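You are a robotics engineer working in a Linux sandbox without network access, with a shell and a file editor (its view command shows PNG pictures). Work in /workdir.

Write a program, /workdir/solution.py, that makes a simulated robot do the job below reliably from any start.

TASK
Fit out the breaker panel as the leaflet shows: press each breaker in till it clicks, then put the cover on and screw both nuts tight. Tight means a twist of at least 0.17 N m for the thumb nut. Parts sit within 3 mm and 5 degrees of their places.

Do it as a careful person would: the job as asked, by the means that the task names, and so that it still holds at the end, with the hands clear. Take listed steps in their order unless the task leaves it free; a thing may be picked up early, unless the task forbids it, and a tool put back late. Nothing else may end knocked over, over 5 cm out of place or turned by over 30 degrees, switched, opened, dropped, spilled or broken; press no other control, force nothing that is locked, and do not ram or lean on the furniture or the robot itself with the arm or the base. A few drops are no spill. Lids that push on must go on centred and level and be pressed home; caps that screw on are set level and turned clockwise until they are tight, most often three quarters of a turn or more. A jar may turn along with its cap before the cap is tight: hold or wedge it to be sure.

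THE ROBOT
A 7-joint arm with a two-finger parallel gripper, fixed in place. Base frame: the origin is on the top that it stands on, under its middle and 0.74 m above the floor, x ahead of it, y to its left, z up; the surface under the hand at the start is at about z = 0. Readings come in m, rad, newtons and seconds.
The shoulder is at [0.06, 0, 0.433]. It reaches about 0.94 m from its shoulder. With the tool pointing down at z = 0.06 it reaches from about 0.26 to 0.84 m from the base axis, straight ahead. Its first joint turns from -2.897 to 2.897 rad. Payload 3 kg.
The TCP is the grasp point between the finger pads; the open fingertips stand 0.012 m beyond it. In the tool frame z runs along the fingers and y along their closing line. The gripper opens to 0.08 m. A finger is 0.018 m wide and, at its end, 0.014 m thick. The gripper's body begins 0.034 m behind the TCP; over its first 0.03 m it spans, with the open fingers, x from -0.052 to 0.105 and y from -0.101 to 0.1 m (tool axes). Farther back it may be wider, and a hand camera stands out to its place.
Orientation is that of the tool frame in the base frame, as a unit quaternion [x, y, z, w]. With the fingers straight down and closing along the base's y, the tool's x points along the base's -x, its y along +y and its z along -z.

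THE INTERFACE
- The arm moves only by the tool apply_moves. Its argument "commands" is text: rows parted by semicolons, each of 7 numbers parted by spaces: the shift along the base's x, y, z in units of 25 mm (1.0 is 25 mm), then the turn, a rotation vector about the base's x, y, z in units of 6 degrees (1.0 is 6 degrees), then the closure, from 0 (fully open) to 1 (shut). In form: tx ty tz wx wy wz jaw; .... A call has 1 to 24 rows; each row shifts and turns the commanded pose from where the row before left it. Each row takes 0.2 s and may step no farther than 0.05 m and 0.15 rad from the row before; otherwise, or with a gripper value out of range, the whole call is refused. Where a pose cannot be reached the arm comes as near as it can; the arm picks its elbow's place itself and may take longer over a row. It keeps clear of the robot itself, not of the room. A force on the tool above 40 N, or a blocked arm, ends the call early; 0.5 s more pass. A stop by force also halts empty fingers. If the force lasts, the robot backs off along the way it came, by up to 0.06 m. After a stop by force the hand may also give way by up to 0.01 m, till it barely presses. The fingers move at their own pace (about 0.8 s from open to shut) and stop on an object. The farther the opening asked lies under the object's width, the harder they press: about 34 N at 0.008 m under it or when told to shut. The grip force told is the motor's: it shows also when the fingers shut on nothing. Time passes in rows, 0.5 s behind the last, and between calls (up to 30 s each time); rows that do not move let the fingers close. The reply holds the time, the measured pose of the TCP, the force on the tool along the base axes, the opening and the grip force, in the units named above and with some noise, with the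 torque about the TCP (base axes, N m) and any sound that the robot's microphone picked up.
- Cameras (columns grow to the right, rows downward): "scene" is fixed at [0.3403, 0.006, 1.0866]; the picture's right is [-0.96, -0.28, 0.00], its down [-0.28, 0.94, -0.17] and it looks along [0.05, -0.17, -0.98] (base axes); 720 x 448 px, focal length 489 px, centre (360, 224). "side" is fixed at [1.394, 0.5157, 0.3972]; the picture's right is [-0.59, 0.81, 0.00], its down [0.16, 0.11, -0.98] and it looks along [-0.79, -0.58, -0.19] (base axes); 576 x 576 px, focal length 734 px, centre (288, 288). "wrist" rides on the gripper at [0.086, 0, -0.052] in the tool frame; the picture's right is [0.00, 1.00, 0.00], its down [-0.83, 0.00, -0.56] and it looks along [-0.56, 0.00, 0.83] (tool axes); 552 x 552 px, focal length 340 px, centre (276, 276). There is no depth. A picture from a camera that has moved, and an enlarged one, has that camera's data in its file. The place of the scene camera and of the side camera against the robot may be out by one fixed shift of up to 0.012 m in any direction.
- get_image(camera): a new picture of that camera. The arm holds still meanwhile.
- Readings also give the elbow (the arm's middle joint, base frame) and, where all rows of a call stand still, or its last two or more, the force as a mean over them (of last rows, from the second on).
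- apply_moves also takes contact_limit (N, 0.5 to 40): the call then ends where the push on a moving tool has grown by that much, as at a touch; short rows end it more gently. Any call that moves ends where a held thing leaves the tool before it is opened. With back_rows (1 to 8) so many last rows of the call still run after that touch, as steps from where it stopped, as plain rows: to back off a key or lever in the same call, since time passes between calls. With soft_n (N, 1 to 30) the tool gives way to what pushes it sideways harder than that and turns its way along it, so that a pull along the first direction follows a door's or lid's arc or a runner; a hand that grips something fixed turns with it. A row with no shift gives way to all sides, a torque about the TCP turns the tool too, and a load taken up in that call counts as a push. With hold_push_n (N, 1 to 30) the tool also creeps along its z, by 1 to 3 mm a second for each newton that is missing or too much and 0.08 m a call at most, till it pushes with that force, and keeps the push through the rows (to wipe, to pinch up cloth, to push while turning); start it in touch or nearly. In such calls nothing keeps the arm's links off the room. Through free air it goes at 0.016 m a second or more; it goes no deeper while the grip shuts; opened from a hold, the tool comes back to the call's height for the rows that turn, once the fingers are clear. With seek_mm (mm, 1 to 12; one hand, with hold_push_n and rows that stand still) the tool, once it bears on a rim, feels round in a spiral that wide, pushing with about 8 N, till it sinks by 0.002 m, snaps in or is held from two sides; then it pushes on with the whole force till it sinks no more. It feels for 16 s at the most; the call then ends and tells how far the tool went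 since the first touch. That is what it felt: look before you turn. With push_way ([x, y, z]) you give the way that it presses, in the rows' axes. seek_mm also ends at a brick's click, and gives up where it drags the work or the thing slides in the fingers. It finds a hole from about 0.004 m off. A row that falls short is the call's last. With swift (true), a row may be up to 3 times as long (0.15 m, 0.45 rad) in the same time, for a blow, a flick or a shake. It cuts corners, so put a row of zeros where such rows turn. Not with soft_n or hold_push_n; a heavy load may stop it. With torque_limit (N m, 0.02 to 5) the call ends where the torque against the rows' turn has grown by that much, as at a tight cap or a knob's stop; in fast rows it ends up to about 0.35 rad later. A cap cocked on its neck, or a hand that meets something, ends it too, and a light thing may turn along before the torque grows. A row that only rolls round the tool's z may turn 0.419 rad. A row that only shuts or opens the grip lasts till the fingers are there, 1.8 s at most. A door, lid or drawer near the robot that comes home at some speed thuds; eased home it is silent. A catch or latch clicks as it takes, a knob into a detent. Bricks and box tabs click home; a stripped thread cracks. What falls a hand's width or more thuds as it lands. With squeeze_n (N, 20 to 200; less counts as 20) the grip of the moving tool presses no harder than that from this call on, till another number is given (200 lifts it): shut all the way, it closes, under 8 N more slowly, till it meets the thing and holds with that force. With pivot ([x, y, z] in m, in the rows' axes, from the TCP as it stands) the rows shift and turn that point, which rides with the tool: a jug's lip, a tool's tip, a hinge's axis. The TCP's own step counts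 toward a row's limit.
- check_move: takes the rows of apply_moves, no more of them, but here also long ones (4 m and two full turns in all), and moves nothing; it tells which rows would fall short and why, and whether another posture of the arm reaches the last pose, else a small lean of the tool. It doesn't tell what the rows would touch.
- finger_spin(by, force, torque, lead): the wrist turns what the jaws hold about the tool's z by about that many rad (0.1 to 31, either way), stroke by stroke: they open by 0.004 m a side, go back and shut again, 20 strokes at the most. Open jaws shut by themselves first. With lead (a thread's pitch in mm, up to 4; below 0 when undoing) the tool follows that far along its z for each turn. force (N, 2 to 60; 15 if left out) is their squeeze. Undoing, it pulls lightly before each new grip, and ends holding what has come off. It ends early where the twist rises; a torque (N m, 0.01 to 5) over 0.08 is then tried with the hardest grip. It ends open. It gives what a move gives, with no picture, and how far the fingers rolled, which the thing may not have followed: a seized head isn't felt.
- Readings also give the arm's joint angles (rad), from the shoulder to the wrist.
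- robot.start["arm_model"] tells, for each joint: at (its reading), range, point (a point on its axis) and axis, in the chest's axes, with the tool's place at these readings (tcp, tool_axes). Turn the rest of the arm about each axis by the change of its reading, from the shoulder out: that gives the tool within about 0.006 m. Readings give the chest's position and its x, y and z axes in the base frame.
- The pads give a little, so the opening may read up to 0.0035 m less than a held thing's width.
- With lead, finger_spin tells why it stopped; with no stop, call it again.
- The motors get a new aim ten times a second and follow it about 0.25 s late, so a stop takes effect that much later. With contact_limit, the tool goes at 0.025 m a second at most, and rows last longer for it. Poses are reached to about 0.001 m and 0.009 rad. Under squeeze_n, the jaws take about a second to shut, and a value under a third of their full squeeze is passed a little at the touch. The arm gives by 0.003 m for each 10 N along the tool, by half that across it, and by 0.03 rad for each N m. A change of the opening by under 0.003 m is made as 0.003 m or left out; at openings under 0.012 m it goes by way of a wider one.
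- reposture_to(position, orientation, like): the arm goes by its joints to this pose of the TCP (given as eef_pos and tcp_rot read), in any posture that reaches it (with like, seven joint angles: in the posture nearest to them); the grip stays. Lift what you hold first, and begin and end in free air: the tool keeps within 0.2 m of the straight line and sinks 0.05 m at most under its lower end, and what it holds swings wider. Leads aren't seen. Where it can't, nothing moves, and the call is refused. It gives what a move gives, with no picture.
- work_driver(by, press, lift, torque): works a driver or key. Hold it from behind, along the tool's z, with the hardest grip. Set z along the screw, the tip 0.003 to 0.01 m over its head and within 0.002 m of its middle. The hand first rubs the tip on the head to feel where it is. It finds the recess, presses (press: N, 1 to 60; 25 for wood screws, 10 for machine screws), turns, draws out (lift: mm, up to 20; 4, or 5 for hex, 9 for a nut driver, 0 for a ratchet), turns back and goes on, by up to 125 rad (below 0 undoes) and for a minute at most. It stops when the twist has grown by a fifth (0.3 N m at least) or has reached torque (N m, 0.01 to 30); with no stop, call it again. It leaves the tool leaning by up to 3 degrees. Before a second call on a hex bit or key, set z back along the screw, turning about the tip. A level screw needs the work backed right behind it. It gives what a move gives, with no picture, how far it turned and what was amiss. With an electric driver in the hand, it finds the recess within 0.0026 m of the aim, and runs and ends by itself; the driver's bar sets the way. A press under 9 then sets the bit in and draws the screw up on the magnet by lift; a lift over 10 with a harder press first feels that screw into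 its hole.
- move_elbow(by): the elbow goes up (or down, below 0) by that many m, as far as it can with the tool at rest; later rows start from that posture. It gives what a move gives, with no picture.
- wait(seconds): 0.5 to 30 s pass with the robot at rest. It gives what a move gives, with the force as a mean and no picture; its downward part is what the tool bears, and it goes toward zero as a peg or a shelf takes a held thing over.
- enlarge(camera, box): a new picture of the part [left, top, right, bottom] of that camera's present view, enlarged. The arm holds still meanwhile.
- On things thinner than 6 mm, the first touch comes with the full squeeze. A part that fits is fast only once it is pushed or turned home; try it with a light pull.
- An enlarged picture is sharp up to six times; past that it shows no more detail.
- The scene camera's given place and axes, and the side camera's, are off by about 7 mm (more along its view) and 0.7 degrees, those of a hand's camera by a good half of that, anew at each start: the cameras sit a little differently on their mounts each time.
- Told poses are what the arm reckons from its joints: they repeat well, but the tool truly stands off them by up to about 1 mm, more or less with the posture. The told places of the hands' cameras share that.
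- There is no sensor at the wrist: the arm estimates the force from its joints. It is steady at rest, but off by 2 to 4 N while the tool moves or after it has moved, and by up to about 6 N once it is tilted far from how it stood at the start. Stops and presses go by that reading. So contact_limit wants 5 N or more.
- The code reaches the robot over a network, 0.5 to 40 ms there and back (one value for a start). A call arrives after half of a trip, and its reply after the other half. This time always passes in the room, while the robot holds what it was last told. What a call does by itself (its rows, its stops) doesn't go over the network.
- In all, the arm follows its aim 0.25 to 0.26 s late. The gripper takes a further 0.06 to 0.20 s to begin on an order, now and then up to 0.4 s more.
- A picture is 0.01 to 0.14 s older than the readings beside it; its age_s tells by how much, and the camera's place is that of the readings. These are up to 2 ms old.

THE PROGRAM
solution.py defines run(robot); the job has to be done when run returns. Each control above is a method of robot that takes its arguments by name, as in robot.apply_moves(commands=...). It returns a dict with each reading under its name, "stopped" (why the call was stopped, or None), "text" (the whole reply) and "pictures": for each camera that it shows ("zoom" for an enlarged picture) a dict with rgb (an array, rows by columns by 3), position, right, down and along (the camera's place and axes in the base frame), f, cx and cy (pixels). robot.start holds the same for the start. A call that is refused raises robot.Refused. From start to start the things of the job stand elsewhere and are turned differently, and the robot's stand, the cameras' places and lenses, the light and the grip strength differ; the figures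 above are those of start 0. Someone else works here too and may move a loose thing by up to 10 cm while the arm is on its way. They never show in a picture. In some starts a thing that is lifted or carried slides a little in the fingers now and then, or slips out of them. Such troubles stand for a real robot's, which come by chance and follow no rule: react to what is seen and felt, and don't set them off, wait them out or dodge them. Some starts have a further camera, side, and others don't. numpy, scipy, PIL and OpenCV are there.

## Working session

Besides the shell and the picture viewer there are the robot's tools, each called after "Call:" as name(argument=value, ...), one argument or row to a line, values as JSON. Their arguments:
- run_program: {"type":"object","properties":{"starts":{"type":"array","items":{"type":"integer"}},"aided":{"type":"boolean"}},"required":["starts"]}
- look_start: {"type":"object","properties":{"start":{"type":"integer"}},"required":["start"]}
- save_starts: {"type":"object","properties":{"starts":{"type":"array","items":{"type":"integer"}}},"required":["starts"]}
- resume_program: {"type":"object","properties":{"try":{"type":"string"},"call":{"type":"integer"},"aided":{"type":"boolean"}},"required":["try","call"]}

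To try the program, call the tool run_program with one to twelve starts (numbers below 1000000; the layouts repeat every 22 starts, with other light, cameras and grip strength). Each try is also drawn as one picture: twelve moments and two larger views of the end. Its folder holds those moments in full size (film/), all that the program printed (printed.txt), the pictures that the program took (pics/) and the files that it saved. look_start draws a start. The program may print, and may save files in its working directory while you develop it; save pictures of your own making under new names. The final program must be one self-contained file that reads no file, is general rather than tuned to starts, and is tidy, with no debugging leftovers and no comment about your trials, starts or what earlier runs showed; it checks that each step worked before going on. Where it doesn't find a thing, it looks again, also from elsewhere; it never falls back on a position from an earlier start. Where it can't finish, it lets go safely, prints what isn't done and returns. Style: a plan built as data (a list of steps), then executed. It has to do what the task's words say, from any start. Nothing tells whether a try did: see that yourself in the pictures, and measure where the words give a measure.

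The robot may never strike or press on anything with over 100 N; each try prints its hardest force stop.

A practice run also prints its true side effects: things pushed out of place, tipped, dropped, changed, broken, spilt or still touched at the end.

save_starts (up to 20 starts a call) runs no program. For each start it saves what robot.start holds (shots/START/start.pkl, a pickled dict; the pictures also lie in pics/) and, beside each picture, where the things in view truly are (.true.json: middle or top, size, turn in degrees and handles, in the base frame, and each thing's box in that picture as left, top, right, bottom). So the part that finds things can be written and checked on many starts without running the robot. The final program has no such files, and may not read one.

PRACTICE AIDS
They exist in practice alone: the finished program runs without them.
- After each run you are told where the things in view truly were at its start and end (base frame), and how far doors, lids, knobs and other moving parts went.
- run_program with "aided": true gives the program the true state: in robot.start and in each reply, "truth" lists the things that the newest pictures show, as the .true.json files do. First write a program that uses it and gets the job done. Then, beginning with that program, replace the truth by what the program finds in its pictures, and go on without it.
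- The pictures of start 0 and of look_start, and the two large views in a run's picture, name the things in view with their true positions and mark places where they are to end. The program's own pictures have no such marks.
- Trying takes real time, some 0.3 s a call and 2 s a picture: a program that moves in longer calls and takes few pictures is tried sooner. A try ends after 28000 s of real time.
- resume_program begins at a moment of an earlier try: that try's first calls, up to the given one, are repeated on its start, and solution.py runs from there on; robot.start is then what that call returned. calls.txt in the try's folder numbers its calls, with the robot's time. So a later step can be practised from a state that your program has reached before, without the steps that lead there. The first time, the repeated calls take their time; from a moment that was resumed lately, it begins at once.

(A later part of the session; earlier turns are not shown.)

```bash
cd /workdir && ls -la . src dev && wc -l src/*.py && cat src/a_head.py src/b_shapes.py
```

```text
.:
total 116
drwxr-xr-x  9 agent agent  4096 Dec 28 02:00 .
drwxr-xr-x 22 root  root   4096 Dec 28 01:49 ..
drwxr-xr-x  2 agent agent  4096 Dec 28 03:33 dev
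drwxr-xr-x  2 agent agent  4096 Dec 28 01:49 pics
drwxr-xr-x 25 agent agent  4096 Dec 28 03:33 runs
drwxr-xr-x 24 agent agent  4096 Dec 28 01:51 shots
-rw-r--r--  1 agent agent 80866 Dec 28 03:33 solution.py
drwxr-xr-x  2 agent agent  4096 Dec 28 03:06 src
drwxr-xr-x  3 agent agent  4096 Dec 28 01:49 start0
drwxr-xr-x  2 agent agent  4096 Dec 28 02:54 v

dev:
total 332
drwxr-xr-x 2 agent agent   4096 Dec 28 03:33 .
drwxr-xr-x 9 agent agent   4096 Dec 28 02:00 ..
-rw-r--r-- 1 agent agent  76727 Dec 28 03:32 _all.py
-rw-r--r-- 1 agent agent    484 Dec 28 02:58 build.py
-rw-r--r-- 1 agent agent   3686 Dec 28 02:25 cal.pkl
-rw-r--r-- 1 agent agent    622 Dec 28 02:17 e1.py
-rw-r--r-- 1 agent agent   1755 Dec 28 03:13 e2.py
-rw-r--r-- 1 agent agent   1036 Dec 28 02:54 e3.py
-rw-r--r-- 1 agent agent    788 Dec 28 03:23 e4.py
-rw-r--r-- 1 agent agent   1080 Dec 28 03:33 e5.py
-rw-r--r-- 1 agent agent   3391 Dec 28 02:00 edge0.py
-rw-r--r-- 1 agent agent   3098 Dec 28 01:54 exlib.py
-rw-r--r-- 1 agent agent   1874 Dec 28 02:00 exp2.py
-rw-r--r-- 1 agent agent   3710 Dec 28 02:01 fitgeo.py
-rw-r--r-- 1 agent agent   1494 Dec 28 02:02 fitgeo2.py
-rw-r--r-- 1 agent agent   2482 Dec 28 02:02 fitgeo3.py
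-rw-r--r-- 1 agent agent   2053 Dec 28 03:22 lib.py
-rw-r--r-- 1 agent agent    444 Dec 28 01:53 mont.py
-rw-r--r-- 1 agent agent    176 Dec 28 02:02 mount0.npy
-rw-r--r-- 1 agent agent   3686 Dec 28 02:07 panels.pkl
-rw-r--r-- 1 agent agent   2074 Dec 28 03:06 rec.py
-rw-r--r-- 1 agent agent    979 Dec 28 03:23 resume.py
-rw-r--r-- 1 agent agent 109095 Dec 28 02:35 rows.pkl
-rw-r--r-- 1 agent agent    443 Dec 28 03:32 t.py
-rw-r--r-- 1 agent agent   1186 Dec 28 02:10 t_arm.py
-rw-r--r-- 1 agent agent    717 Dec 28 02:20 t_cal.py
-rw-r--r-- 1 agent agent   1494 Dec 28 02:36 t_det.py
-rw-r--r-- 1 agent agent   1434 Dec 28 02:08 t_leaf.py
-rw-r--r-- 1 agent agent    793 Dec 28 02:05 t_panel.py
-rw-r--r-- 1 agent agent   1093 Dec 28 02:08 t_ped.py
-rw-r--r-- 1 agent agent   1437 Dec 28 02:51 t_plan.py
-rw-r--r-- 1 agent agent    629 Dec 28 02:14 t_things.py
-rw-r--r-- 1 agent agent   3357 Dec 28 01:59 tri.py
-rw-r--r-- 1 agent agent  19704 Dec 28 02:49 worlds.pkl
-rw-r--r-- 1 agent agent   2517 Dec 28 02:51 x_common.py

src:
total 108
drwxr-xr-x 2 agent agent  4096 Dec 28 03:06 .
drwxr-xr-x 9 agent agent  4096 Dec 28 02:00 ..
-rw-r--r-- 1 agent agent  2366 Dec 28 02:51 a_head.py
-rw-r--r-- 1 agent agent  5567 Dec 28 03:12 b_shapes.py
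-rw-r--r-- 1 agent agent 10669 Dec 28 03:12 c_vision.py
-rw-r--r-- 1 agent agent  5066 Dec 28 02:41 d_find.py
-rw-r--r-- 1 agent agent  9495 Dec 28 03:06 e_arm.py
-rw-r--r-- 1 agent agent  6818 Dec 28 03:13 f_hand.py
-rw-r--r-- 1 agent agent  3187 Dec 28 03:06 g_grips.py
-rw-r--r-- 1 agent agent  8279 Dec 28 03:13 h_parts.py
-rw-r--r-- 1 agent agent  7653 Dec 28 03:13 j_bench.py
-rw-r--r-- 1 agent agent  4666 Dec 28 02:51 k_survey.py
-rw-r--r-- 1 agent agent  6927 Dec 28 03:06 l_plan.py
-rw-r--r-- 1 agent agent  2805 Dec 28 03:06 m_carry.py
-rw-r--r-- 1 agent agent  3229 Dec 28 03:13 n_fit.py
   94 src/a_head.py
  134 src/b_shapes.py
  213 src/c_vision.py
   89 src/d_find.py
  165 src/e_arm.py
  136 src/f_hand.py
   61 src/g_grips.py
  135 src/h_parts.py
  155 src/j_bench.py
   96 src/k_survey.py
  132 src/l_plan.py
   58 src/m_carry.py
   71 src/n_fit.py
 1539 total
"""Fit out the breaker panel: press in six breakers, put the cover on, tighten two thumb nuts.

Lengths are metres and poses are 4 x 4 matrices. The wrist camera is calibrated on the panel,
every part is located by fitting an edge model of it to pictures, and every hand pose is checked
against a box model of the table top and a model of the arm before the arm goes there.
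"""
from copy import copy
from dataclasses import dataclass
from functools import cache
from itertools import product

import cv2
import numpy as np
from scipy.sparse.csgraph import dijkstra
from scipy.spatial import Delaunay
from scipy.spatial.transform import Rotation

MM = 0.001
DEG = np.pi / 180
X, Y, Z = np.eye(3)


class Trouble(Exception):
    """A step did not work."""


# ---------------------------------------------------------------- poses

def unit(v):
    return np.asarray(v, float) / np.linalg.norm(v)


def frame(position=(0, 0, 0), axes=None):
    pose = np.eye(4)
    pose[:3, 3] = position
    if axes is not None:
        pose[:3, :3] = axes
    return pose


def shift(x=0.0, y=0.0, z=0.0):
    return frame((x, y, z))


def turn(axis, angle):
    return frame(axes=Rotation.from_rotvec(np.asarray(axis, float) * angle).as_matrix())


def twist(six):
    """The pose made of a shift and a rotation vector."""
    return frame(six[:3], cv2.Rodrigues(np.asarray(six[3:], float))[0])


def flat(x, y, yaw, z=0.0):
    return shift(x, y, z) @ turn(Z, yaw)


def inverse(pose):
    return frame(-pose[:3, :3].T @ pose[:3, 3], pose[:3, :3].T)


def carry(pose, points):
    return np.asarray(points, float) @ pose[:3, :3].T + pose[:3, 3]


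def rotation_vector(axes):
    return Rotation.from_matrix(axes).as_rotvec()


def apart(a, b):
    """Distance and angle between two poses."""
    cosine = (np.trace(a[:3, :3].T @ b[:3, :3]) - 1) / 2
    return np.linalg.norm(a[:3, 3] - b[:3, 3]), np.arccos(np.clip(cosine, -1, 1))


def near(a, b, distance, angle):
    off, askew = apart(a, b)
    return off <= distance and askew <= angle


def between(a, b, share):
    swing = rotation_vector(b[:3, :3] @ a[:3, :3].T) * share
    return frame(a[:3, 3] + share * (b[:3, 3] - a[:3, 3]),
                 Rotation.from_rotvec(swing).as_matrix() @ a[:3, :3])


def heading(v):
    return np.arctan2(v[1], v[0])


def wrap(angle):
    return (angle + np.pi) % (2 * np.pi) - np.pi


# ---------------------------------------------------------------- the kit (figures in mm)

def box(x0, x1, y0, y1, z0, z1):
    return np.array([[x0, y0, z0], [x1, y1, z1]]) * MM


def corners(solid):
    return np.array(list(product(*np.transpose(solid))))


def line(a, b):
    return [np.array([a, b]) * MM]


def outline(points):
    points = np.array(points) * MM
    return list(np.stack([points, np.roll(points, -1, 0)], 1))


def rectangle(x0, x1, y0, y1, z):
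    return outline([(x0, y0, z), (x1, y0, z), (x1, y1, z), (x0, y1, z)])


def ring(centre, radius, u=X, v=Y, sides=12):
    angles = np.arange(sides)[:, None] * 2 * np.pi / sides
    radius *= 1 + (np.pi / sides) ** 2 / 3
    return outline(np.array(centre) + radius * (np.cos(angles) * u + np.sin(angles) * v))


def uprights(xs, ys, z0, z1):
    return [line((x, y, z0), (x, y, z1))[0] for x in xs for y in ys]


@dataclass
class Shape:
    edges: list                                  # what shows in a picture
    solids: list                                 # what hides edges
    hull: list                                   # what the hand keeps clear of
    rounded: int = 0                             # so many of the first edges are not sharp

    @property
    def middle(self):
        return (np.min(self.hull, (0, 1)) + np.max(self.hull, (0, 1))) / 2


PITCH = 25.4 * MM
TRAY_Z = 13.2 * MM
RIM_Z = 66.3 * MM
STUD_Z = 79.5 * MM
STUDS = {"front": (-80, -61), "back": (50, 61)}
SHOULDER_Z = 52 * MM
BREAKER_HEIGHT = 74 * MM
RIVETS = ((28, 22), (27, 44), (-12, 44), (-28, 20))
PLATE = 2 * MM
COVER_REST_Z = 18 * MM
HANDLE_Y = -52 * MM
NUT_RADIUS = 12.1 * MM
NUT_HEIGHT = 14 * MM


def panel_shape():
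    edges = (rectangle(-119, 119, -78, 78, 66.3) + rectangle(-116, 116, -75, 75, 66.3)
             + rectangle(-119, 119, -78, 78, 0) + rectangle(-100.2, 100.2, 17.8, 32.2, 13.4)
             + rectangle(-39.8, 89.8, -65.9, -57.1, 17) + rectangle(-101.7, 101.7, 45.7, 62.1, 3.6))
    solids = [box(-119, 119, -78, -75, 0, 66.3), box(-119, 119, 75, 78, 0, 66.3),
              box(-119, -116, -78, 78, 0, 66.3), box(116, 119, -78, 78, 0, 66.3),
              box(-119, 119, -78, 78, -5, 3.6), box(-39.8, 89.8, -65.9, -57.1, 0, 17)]
    solids += [box(-108, 108, -43, -38.5, 0, 20), box(-108, 108, 38.5, 43, 0, 20),
               box(-108, -102, -43, 43, 0, 20), box(102, 108, -43, 43, 0, 20)]
    hull = solids[:4] + [box(-119, 119, -78, 78, 0, 23), box(-141, 141, -12, 12, 0, 8)]
    for x in (np.arange(8) - 3.5) * PITCH / MM:
        solids.append(box(x - 1.3, x + 1.3, 17, 33, 0, 23))
    for x, y in STUDS.values():
        inner, outer = np.sign(y) * 52, np.sign(y) * 75
        edges += rectangle(x - 11, x + 11, inner, outer, 66.3) + ring((x, y, 79.5), 2)
        fittings = [box(x - 11, x + 11, *sorted((inner, outer)), 64, 66.3),
                    box(x - 2.7, x + 2.7, y - 2.7, y + 2.7, 60, 79.3)]
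        solids += fittings
        hull += fittings
    return Shape(edges, solids, hull)


def breaker_shape(poles):
    """Origin under the middle, x across, y towards the bus bar, z towards the toggle."""
    half = poles * 12.7 - 0.45
    toggle = poles * 12.7 - 8.7
    solids = [box(-half, half, -38, 38, 0, 52), box(-half, half, -22, 22, 52, 64.7),
              box(-toggle, toggle, -3, 5, 64.7, 74)]
    side = half - 0.15
    rounded = (rectangle(-side, side, -37.8, 37.8, 51.8) + rectangle(-side, side, -37.8, 37.8, 1.6)
               + uprights((-side, side), (-37.8, 37.8), 3, 52)
               + rectangle(-side, side, -21.9, 21.9, 64.5) + uprights((-side, side), (-21.9, 21.9), 52, 64))
    sharp = [line((-half, y, 52), (half, y, 52))[0] for y in (-22, 22)]
    for x, (y, z) in product((-half - 0.1, half + 0.1), RIVETS):
        sharp += ring((x, y, z), 2.15, Y, Z)
    return Shape(rounded + sharp, solids, solids, len(rounded))


def cover_shape():
    edges = (rectangle(-120.9, 120.9, -79.9, 79.9, 2) + rectangle(-103, 103, -23.7, 23.7, 2)
             + rectangle(-101.2, 101.2, 26.6, 39.7, 2) + rectangle(45, 105.2, -68.9, -40.8, 2)
             + rectangle(-19.6, 19.6, -57.7, -46.3, 23.4) + uprights((-19.6, 19.6), (-57.7, -46.3), 4, 22))
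    for x, y in STUDS.values():
        edges += ring((x, y, 2), 3.6)
    solids = [box(-121, 121, -80, -23.7, 0, 2), box(-121, 121, 23.7, 80, 0, 2),
              box(-121, -103, -80, 80, 0, 2), box(103, 121, -80, 80, 0, 2), box(-20, 20, -58, -46, 0, 24)]
    return Shape(edges, solids, [box(-121, 121, -80, 80, 0, 2), solids[-1]])


def nut_shape():
    edges = ring((0, 0, 14), 12, sides=24) + ring((0, 0, 14), 3.3) + ring((0, 0, 4), 12, sides=24)
    solids = [box(-x, x, -y, y, 4, 14) for x, y in ((11.7, 3.2), (10.5, 6), (8.6, 8.6), (6, 10.5), (3.2, 11.7))]
    return Shape(edges, solids, [box(-12.5, 12.5, -12.5, 12.5, 0, 14)])


def leaflet_shape():
    """The printed face, x across it and y up it from the middle of its foot."""
    edges = rectangle(-210, 210, 0, 303, 0) + rectangle(-202, 202, 7, 273, 0) + line((-202, 140, 0), (202, 140, 0))
    for x in (-101, 0, 101):
        edges += line((x, 7, 0), (x, 273, 0))
    return Shape(edges, [box(-210, 210, 0, 303, -3, 0)], [box(-214, 214, -4, 307, -150, 4)])


LEAFLET = leaflet_shape()
LEAFLET_LEAN = turn(X, 60 * DEG)
PANEL = panel_shape()
COVER = cover_shape()
NUT = nut_shape()
POLES = {"red": 2, "yellow": 2, "green": 1, "blue": 1}
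BREAKERS = {colour: breaker_shape(poles) for colour, poles in POLES.items()}
SHAPES = {**BREAKERS, "cover": COVER, "nut": NUT}
KIT = {"red": 1, "yellow": 1, "green": 2, "blue": 2, "cover": 1, "nut": 2}
```

```bash
cd /workdir && cat src/c_vision.py src/d_find.py
```

```text
# ---------------------------------------------------------------- pictures and edge fitting

def hidden(points, eye, solids):
    """Which points lie behind one of the boxes, seen from the eye."""
    solids = np.asarray(solids) + [[0.3 * MM], [-0.3 * MM]]
    way = eye - points
    way[np.abs(way) < 1e-9] = 1e-9
    enter, leave = 0.0, 1.0
    for k in range(3):
        low, high = ((solids[:, side, k, None] - points[:, k]) / way[:, k] for side in (0, 1))
        enter, leave = np.maximum(enter, np.minimum(low, high)), np.minimum(leave, np.maximum(low, high))
    return (enter < leave).any(0)


def ramp(value, low, high):
    return np.clip((value - low) / (high - low), 0, 1)


class View:
    """A picture, its camera, and the things that block its sight as (pose, boxes)."""

    def __init__(self, picture):
        self.rgb = np.asarray(picture["rgb"])
        self.size = np.array(self.rgb.shape[1::-1])
        self.focal = float(picture["f"])
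        self.centre = np.array([picture["cx"], picture["cy"]], float)
        axes = np.array([picture["right"], picture["down"], picture["along"]]).T
        self.told = frame(picture["position"], Rotation.from_matrix(axes).as_matrix())
        self.pose = self.told
        self.blinds = []
        smooth = cv2.GaussianBlur(self.rgb.astype(np.float32), (0, 0), 0.7)
        self.tone = np.sqrt(smooth + 8)
        red, green, blue = np.log(smooth + 12).transpose(2, 0, 1)
        # Lightness, red against blue, and green against both: a colour cast only shifts these.
        self.tint = np.dstack([(red + green + blue) / 3, red - blue, 2 * green - red - blue])

    @property
    def eye(self):
        return self.pose[:3, 3]

    def within(self, pose):
        """The same view, told in the frame of a pose."""
        moved = copy(self)
        moved.pose = inverse(pose) @ self.pose
        moved.blinds = [(inverse(pose) @ place, solids) for place, solids in self.blinds]
        return moved

    def project(self, points):
        local = carry(inverse(self.pose), points)
        return self.centre + self.focal * local[..., :2] / np.maximum(local[..., 2:], 1e-4)

    def on_level(self, pixels, z):
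        pixels = np.asarray(pixels, float)
        rays = np.concatenate([(pixels - self.centre) / self.focal, np.ones(pixels.shape[:-1] + (1,))], -1)
        rays = rays @ self.pose[:3, :3].T
        return self.eye + rays * (z - self.eye[2]) / np.minimum(rays[..., 2:], -1e-3)

    def scale(self, point):
        """Pixels to the metre at that point."""
        return self.focal / max((point - self.eye) @ self.pose[:3, 2], 0.02)

    def shows(self, points, blinds=(), border=2):
        pixels = self.project(points)
        seen = ((pixels > border) & (pixels < self.size - border)).all(-1)
        for pose, solids in [*self.blinds, *blinds]:
            back = inverse(pose)
            seen &= ~hidden(carry(back, points), carry(back, self.eye), solids)
        return seen

    def read(self, image, pixels, smoothing=cv2.INTER_LINEAR):
        grid = np.clip(np.asarray(pixels) - 0.5, -10, 10000).astype(np.float32)
        grid = grid if grid.ndim == 3 else grid[:, None]
        values = cv2.remap(image, grid[..., 0], grid[..., 1], smoothing, borderMode=cv2.BORDER_REPLICATE)
        return values if np.ndim(pixels) == 3 else values[:, 0]


def match_edges(view, shape, pose, reach, blinds):
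    """Points on the model's visible edges with the picture's edge that lies within reach of each."""
    edges = carry(pose, shape.edges)
    ends = view.project(edges)
    counts = np.clip(np.linalg.norm(ends[:, 1] - ends[:, 0], axis=1) / 4, 1, 70).astype(int)
    which = np.repeat(np.arange(len(edges)), counts)
    share = np.concatenate([(np.arange(n) + 0.5) / n for n in counts])[:, None]
    span = edges[which, 1] - edges[which, 0]
    points = edges[which, 0] + share * span
    seen = view.shows(points, [(pose, shape.solids), *blinds], reach + 2)
    points, span, rounded = points[seen], span[seen], which[seen] < shape.rounded
    if len(points) < 8:
        return None
    pixels = view.project(points)
    along = view.project(points + 1e-3 * span) - pixels
    along /= np.linalg.norm(along, axis=1, keepdims=True) + 1e-12
    across = along[:, ::-1] * [-1, 1]
    steps = np.arange(-reach - 1, reach + 1.01, 0.5)
    track = pixels[:, None] + steps[:, None] * across[:, None]
    profile = sum(view.read(view.tone, track + side * along[:, None], cv2.INTER_CUBIC) for side in (-1.3, 0, 1.3))
    slope = np.linalg.norm(profile[:, 2:] - profile[:, :-2], axis=2) / 3
    inner, steps = slope[:, 1:-1], steps[2:-2]
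    merit = np.sqrt(inner) * np.exp(-(steps / reach) ** 2) * (inner >= slope[:, :-2]) * (inner > slope[:, 2:])
    best, rows = merit.argmax(1), np.arange(len(points))
    before, peak, after = slope[rows, best], slope[rows, best + 1], slope[rows, best + 2]
    aside = steps[best] + np.clip(0.25 * (before - after) / np.minimum(before - 2 * peak + after, -1e-6), -0.5, 0.5)
    weight = ramp(peak, 0.1, 0.45) * (merit.max(1) > 0)
    model, eye = carry(inverse(pose), points), carry(inverse(pose), view.eye)
    # Where a rounded edge is not an outline, its place in the picture depends on the light.
    trust = np.where(rounded & hidden(model + 0.03 * (model - eye), eye, shape.solids), 0.1, 1)
    return model, pixels + aside[:, None] * across, across, weight, trust


def edge_errors(view, pose, matches):
    """Misses in pixels, and how they change as the thing or the camera shifts and turns."""
    model, found, across = matches[:3]
    points = carry(pose, model)
    local = carry(inverse(view.pose), points)
    flat_on = local[:, :2] / local[:, 2:]
    miss = ((view.centre + view.focal * flat_on - found) * across).sum(1)
    pull = np.column_stack([across, -(across * flat_on).sum(1)]) * view.focal / local[:, 2:]
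    in_base = pull @ view.pose[:3, :3].T
    return (miss, np.hstack([in_base, np.cross(points - pose[:3, 3], in_base)]),
            -np.hstack([pull, np.cross(local, pull)]))


def nudged(pose, six):
    """The pose shifted and turned about its own origin, along the base's axes."""
    return frame(pose[:3, 3] + six[:3], twist(six)[:3, :3] @ pose[:3, :3])


def offset(pose, goal):
    """The shift and turn that nudge a pose onto the goal."""
    return np.r_[goal[:3, 3] - pose[:3, 3], rotation_vector(goal[:3, :3] @ pose[:3, :3].T)]


@dataclass
class Fit:
    pose: np.ndarray
    support: float = 0.0     # share of the visible model edges that the picture confirms
    points: int = 0


def leeway(slide, spin, rise=0.3 * MM, tilt=0.2 * DEG):
    return np.array([slide, slide, rise, tilt, tilt, spin])


def fit(views, shape, start, slack, blinds=(), reach=4 * MM, first=None):
    """Move a model onto the edges in the pictures; slack is how far the start may be off."""
    change, result = np.zeros(6) if first is None else offset(start, first), Fit(start)
    for share in (1, 0.7, 0.45, 0.3, 0.2, 0.1, 0):
        pose = nudged(start, change)
        reaches = [np.clip(round(share * reach * v.scale(pose[:3, 3])), 2, 30) for v in views]
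        found = [(v, r, match_edges(v, shape, pose, r, blinds)) for v, r in zip(views, reaches)]
        found = [entry for entry in found if entry[2]]
        if not found:
            return Fit(start)
        for _ in range(3):
            normal, pull, hits = np.diag(4 / slack ** 2), 4 * change / slack ** 2, []
            for view, pixels, matches in found:
                miss, by_pose, _ = edge_errors(view, nudged(start, change), matches)
                weight = matches[3] * matches[4] / (1 + (miss / (0.3 * pixels)) ** 2)
                normal = normal + by_pose.T @ (by_pose * weight[:, None])
                pull = pull + by_pose.T @ (weight * miss)
                hits.append(matches[3] * (np.abs(miss) < max(0.9, 0.4 * MM * view.scale(pose[:3, 3]))))
            change = change - np.linalg.solve(normal, pull)
        hits = np.concatenate(hits)
        result = Fit(nudged(start, change), hits.mean(), len(hits))
    return result


def best_fit(fits):
    return max(fits, key=lambda result: result.support * min(result.points, 100), default=Fit(np.eye(4)))


def search(views, shape, start, slack, blinds=(), hops=(9, 6, 3)):
    """Like fit, with fresh tries round the best one, since edges lie side by side."""
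    best = fit(views, shape, start, slack, blinds, hops[0] * MM)
    for hop in np.array(hops) * MM:
        ways = [way * side for way in best.pose[:3, :3].T for side in (-1, 1) if np.abs(way) @ slack[:3] > hop / 2]
        if best.support < 0.9:
            best = best_fit([best, *(fit(views, shape, start, slack, blinds, 0.7 * hop, shift(*hop * way) @ best.pose)
                                     for way in ways)])
    return best


def calibrate(views, panel):
    """The wrist camera's place on its mount and the panel's pose, from views of the panel; and how many agree."""
    stiffness = 4 / np.r_[leeway(0.05, 0.2, 1.5 * MM, 0.2 * DEG), [6 * MM] * 2, 12 * MM, [0.6 * DEG] * 3,
                          np.tile([0.1 * MM] * 3 + [0.02 * DEG] * 3, len(views))] ** 2
    state, fits = np.zeros(len(stiffness)), [Fit(panel)] * len(views)
    matches = [None] * len(views)
    for _ in range(2):
        for k, view in enumerate(views):
            view.pose = view.told @ twist(state[6:12])
            if fits[k].support < 0.82:
                again = search([view], PANEL, nudged(panel, state[:6]), leeway(0.03, 0.1, 0.012, 1 * DEG))
                if again.support > fits[k].support and again.points > 150:
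                    fits[k], matches[k] = again, match_edges(view, PANEL, again.pose, 2, ())
        good = [k for k, each in enumerate(fits) if each.support > max(0.6, 0.87 * best_fit(fits).support)]
        for spread in (30, 10, 3, 1, 0.5, 0.5, 0.5):
            normal, pull = np.diag(stiffness), stiffness * state
            for k in good:
                own = slice(12 + 6 * k, 18 + 6 * k)
                views[k].pose = views[k].told @ twist(state[6:12] + state[own])
                miss, by_pose, by_camera = edge_errors(views[k], nudged(panel, state[:6]), matches[k])
                slopes = np.zeros((len(miss), len(state)))
                slopes[:, :6], slopes[:, 6:12], slopes[:, own] = by_pose, by_camera, by_camera
                weight = matches[k][3] / (1 + (miss / spread) ** 2)
                normal += slopes.T @ (slopes * weight[:, None])
                pull += slopes.T @ (weight * miss)
            state -= np.linalg.solve(normal, pull)
    for view in views:
        view.pose = view.told @ twist(state[6:12])
    return twist(state[6:12]), nudged(panel, state[:6]), len(good)


# ---------------------------------------------------------------- finding things

LIGHT, WARM, GREEN = range(3)


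def likely_places(view, z, centre, size, merit, count):
    """The best poses on a level for a pattern; merit(patch) scores it from the mean tints of rectangles."""
    step = 4 * MM
    ticks = np.arange(-size / 2, size / 2, step)
    grid = np.dstack([*np.meshgrid(ticks, ticks), np.zeros((len(ticks),) * 2)])
    found = []
    for yaw in np.arange(0, 360, 4) * DEG:
        level = flat(centre[0], centre[1], yaw, z)
        pixels = view.project(carry(level, grid))
        plan = view.read(view.tint, pixels)

        def patch(x0, x1, y0, y1):
            mean = cv2.blur(plan, (int((x1 - x0) * MM / step) | 1, int((y1 - y0) * MM / step) | 1))
            return np.roll(mean, (-round((y0 + y1) / 2 * MM / step), -round((x0 + x1) / 2 * MM / step)), (0, 1))

        score = np.where(((pixels > 0) & (pixels < view.size)).all(-1), merit(patch), -9)
        for _ in range(2):
            row, column = np.unravel_index(score.argmax(), score.shape)
            found.append((score[row, column], level @ shift(ticks[column], ticks[row], -z)))
            score[max(row - 10, 0):row + 10, max(column - 10, 0):column + 10] = -9
    places = []
    for _, pose in sorted(found, key=lambda entry: -entry[0]):
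        if len(places) < count and not any(near(pose, other, 15 * MM, 15 * DEG) for other in places):
            places.append(pose)
    return places


def panel_merit(patch):
    """A copper strip on a dark tray."""
    scores = []
    for x0, x1 in ((-98, -32), (-32, 32), (32, 98)):
        strip, tray, rail = patch(x0, x1, 20, 30), patch(x0, x1, -16, 12), patch(x0, x1, 37, 43)
        scores.append(np.minimum(strip[..., WARM] - np.maximum(tray[..., WARM], rail[..., WARM]), 0.6)
                      + 0.3 * np.clip(strip[..., LIGHT] - tray[..., LIGHT], -1, 0.5)
                      + 0.3 * np.clip(patch(x0, x1, -70, -46)[..., LIGHT] - tray[..., LIGHT], -1, 0.3))
    ends = np.maximum(patch(-118, -106, 20, 30)[..., WARM], patch(106, 118, 20, 30)[..., WARM])
    return np.mean(scores, 0) + 0.5 * np.min(scores, 0) + 0.3 * np.minimum(patch(-98, 98, 20, 30)[..., WARM] - ends, 0.5)


def cover_merit(patch):
    """A grey plate with a yellow sticker, a black handle and a white strip."""
    plate = (patch(-110, -30, -72, -32) + patch(-110, 110, 46, 74)) / 2
    sticker, handle, strip = patch(50, 100, -65, -45), patch(-16, 16, -57, -47), patch(-98, 98, 29, 37)
    return (np.minimum(sticker[..., GREEN] - plate[..., GREEN], 0.7)
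            + 0.5 * np.minimum(sticker[..., WARM] - plate[..., WARM], 1)
            + np.minimum(plate[..., LIGHT] - handle[..., LIGHT], 0.5)
            + 1.5 * np.minimum(strip[..., LIGHT] - plate[..., LIGHT], 0.3)
            - np.abs(strip[..., WARM] - plate[..., WARM]) / 2)


def find_panel(view):
    centre = view.on_level(view.centre, 0)
    places = likely_places(view, TRAY_Z, centre, 1.5, panel_merit, 5)
    return best_fit(fit([view], PANEL, place @ shift(x), leeway(0.03, 0.1, 8 * MM, 0.7 * DEG), reach=7 * MM)
                    for place in places for x in (-8 * MM, 0, 8 * MM))


def find_cover(view, around, blinds):
    places = likely_places(view, COVER_REST_Z + PLATE, around, 0.9, cover_merit, 4)
    slack = leeway(0.03, 0.1, 3 * MM, 1 * DEG)
    rough = best_fit(fit([view], COVER, place @ shift(z=COVER_REST_Z), slack, blinds, 8 * MM) for place in places)
    return search([view], COVER, rough.pose, slack, blinds, (14, 7, 3)) if rough.support > 0.4 else rough


def find_leaflet(views, panel):
    """The leaflet behind the panel, by its eight dark drawings on light paper."""
    middles = np.array([(x, y, 0) for x in (-152, -51, 51, 152) for y in (58, 196)]) * MM
    drawings = middles[:, None] + np.array([(-22, 0, 0), (0, 0, 0), (22, 0, 0), (0, -14, 0), (0, 14, 0)]) * MM
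    paper = middles[:, None] + np.array([(-25, -44, 0), (20, -44, 0), (-20, 45, 0), (-46, -30, 0), (46, 30, 0)]) * MM
    poses = np.array([panel @ flat(x, y, yaw) @ LEAFLET_LEAN for x, y, yaw in product(
        np.arange(-0.24, 0.24, 0.012), np.arange(0.09, 0.3, 0.008), np.arange(-24, 25, 3) * DEG)])
    spots = np.einsum("nij,kj->nki", poses[:, :3, :3], np.r_[paper, drawings].reshape(-1, 3)) + poses[:, None, :3, 3]
    score = np.zeros(len(poses))
    for view in views:
        pixels = view.project(spots)
        light = view.read(cv2.GaussianBlur(view.tint[..., LIGHT], (0, 0), 2), pixels).reshape(len(poses), 2, 8, -1).mean(3)
        inside = ((pixels > 0) & (pixels < view.size)).reshape(len(poses), 2, 8, -1).all((1, 3))
        score += (np.clip(light[:, 0] - light[:, 1], -0.4, 0.4) * inside).sum(1)
    slack, blinds = leeway(0.03, 0.1, 3 * MM), [(panel, PANEL.solids[:5])]
    rough = best_fit(fit(views, LEAFLET, poses[k], slack, blinds, 8 * MM) for k in np.argsort(-score)[:6])
    rough = search(views, LEAFLET, rough.pose, slack, blinds, (14, 7))
    return best_fit(search(views, LEAFLET, rough.pose @ shift(x), slack, blinds, (7,)) for x in (-0.101, 0, 0.101))
```

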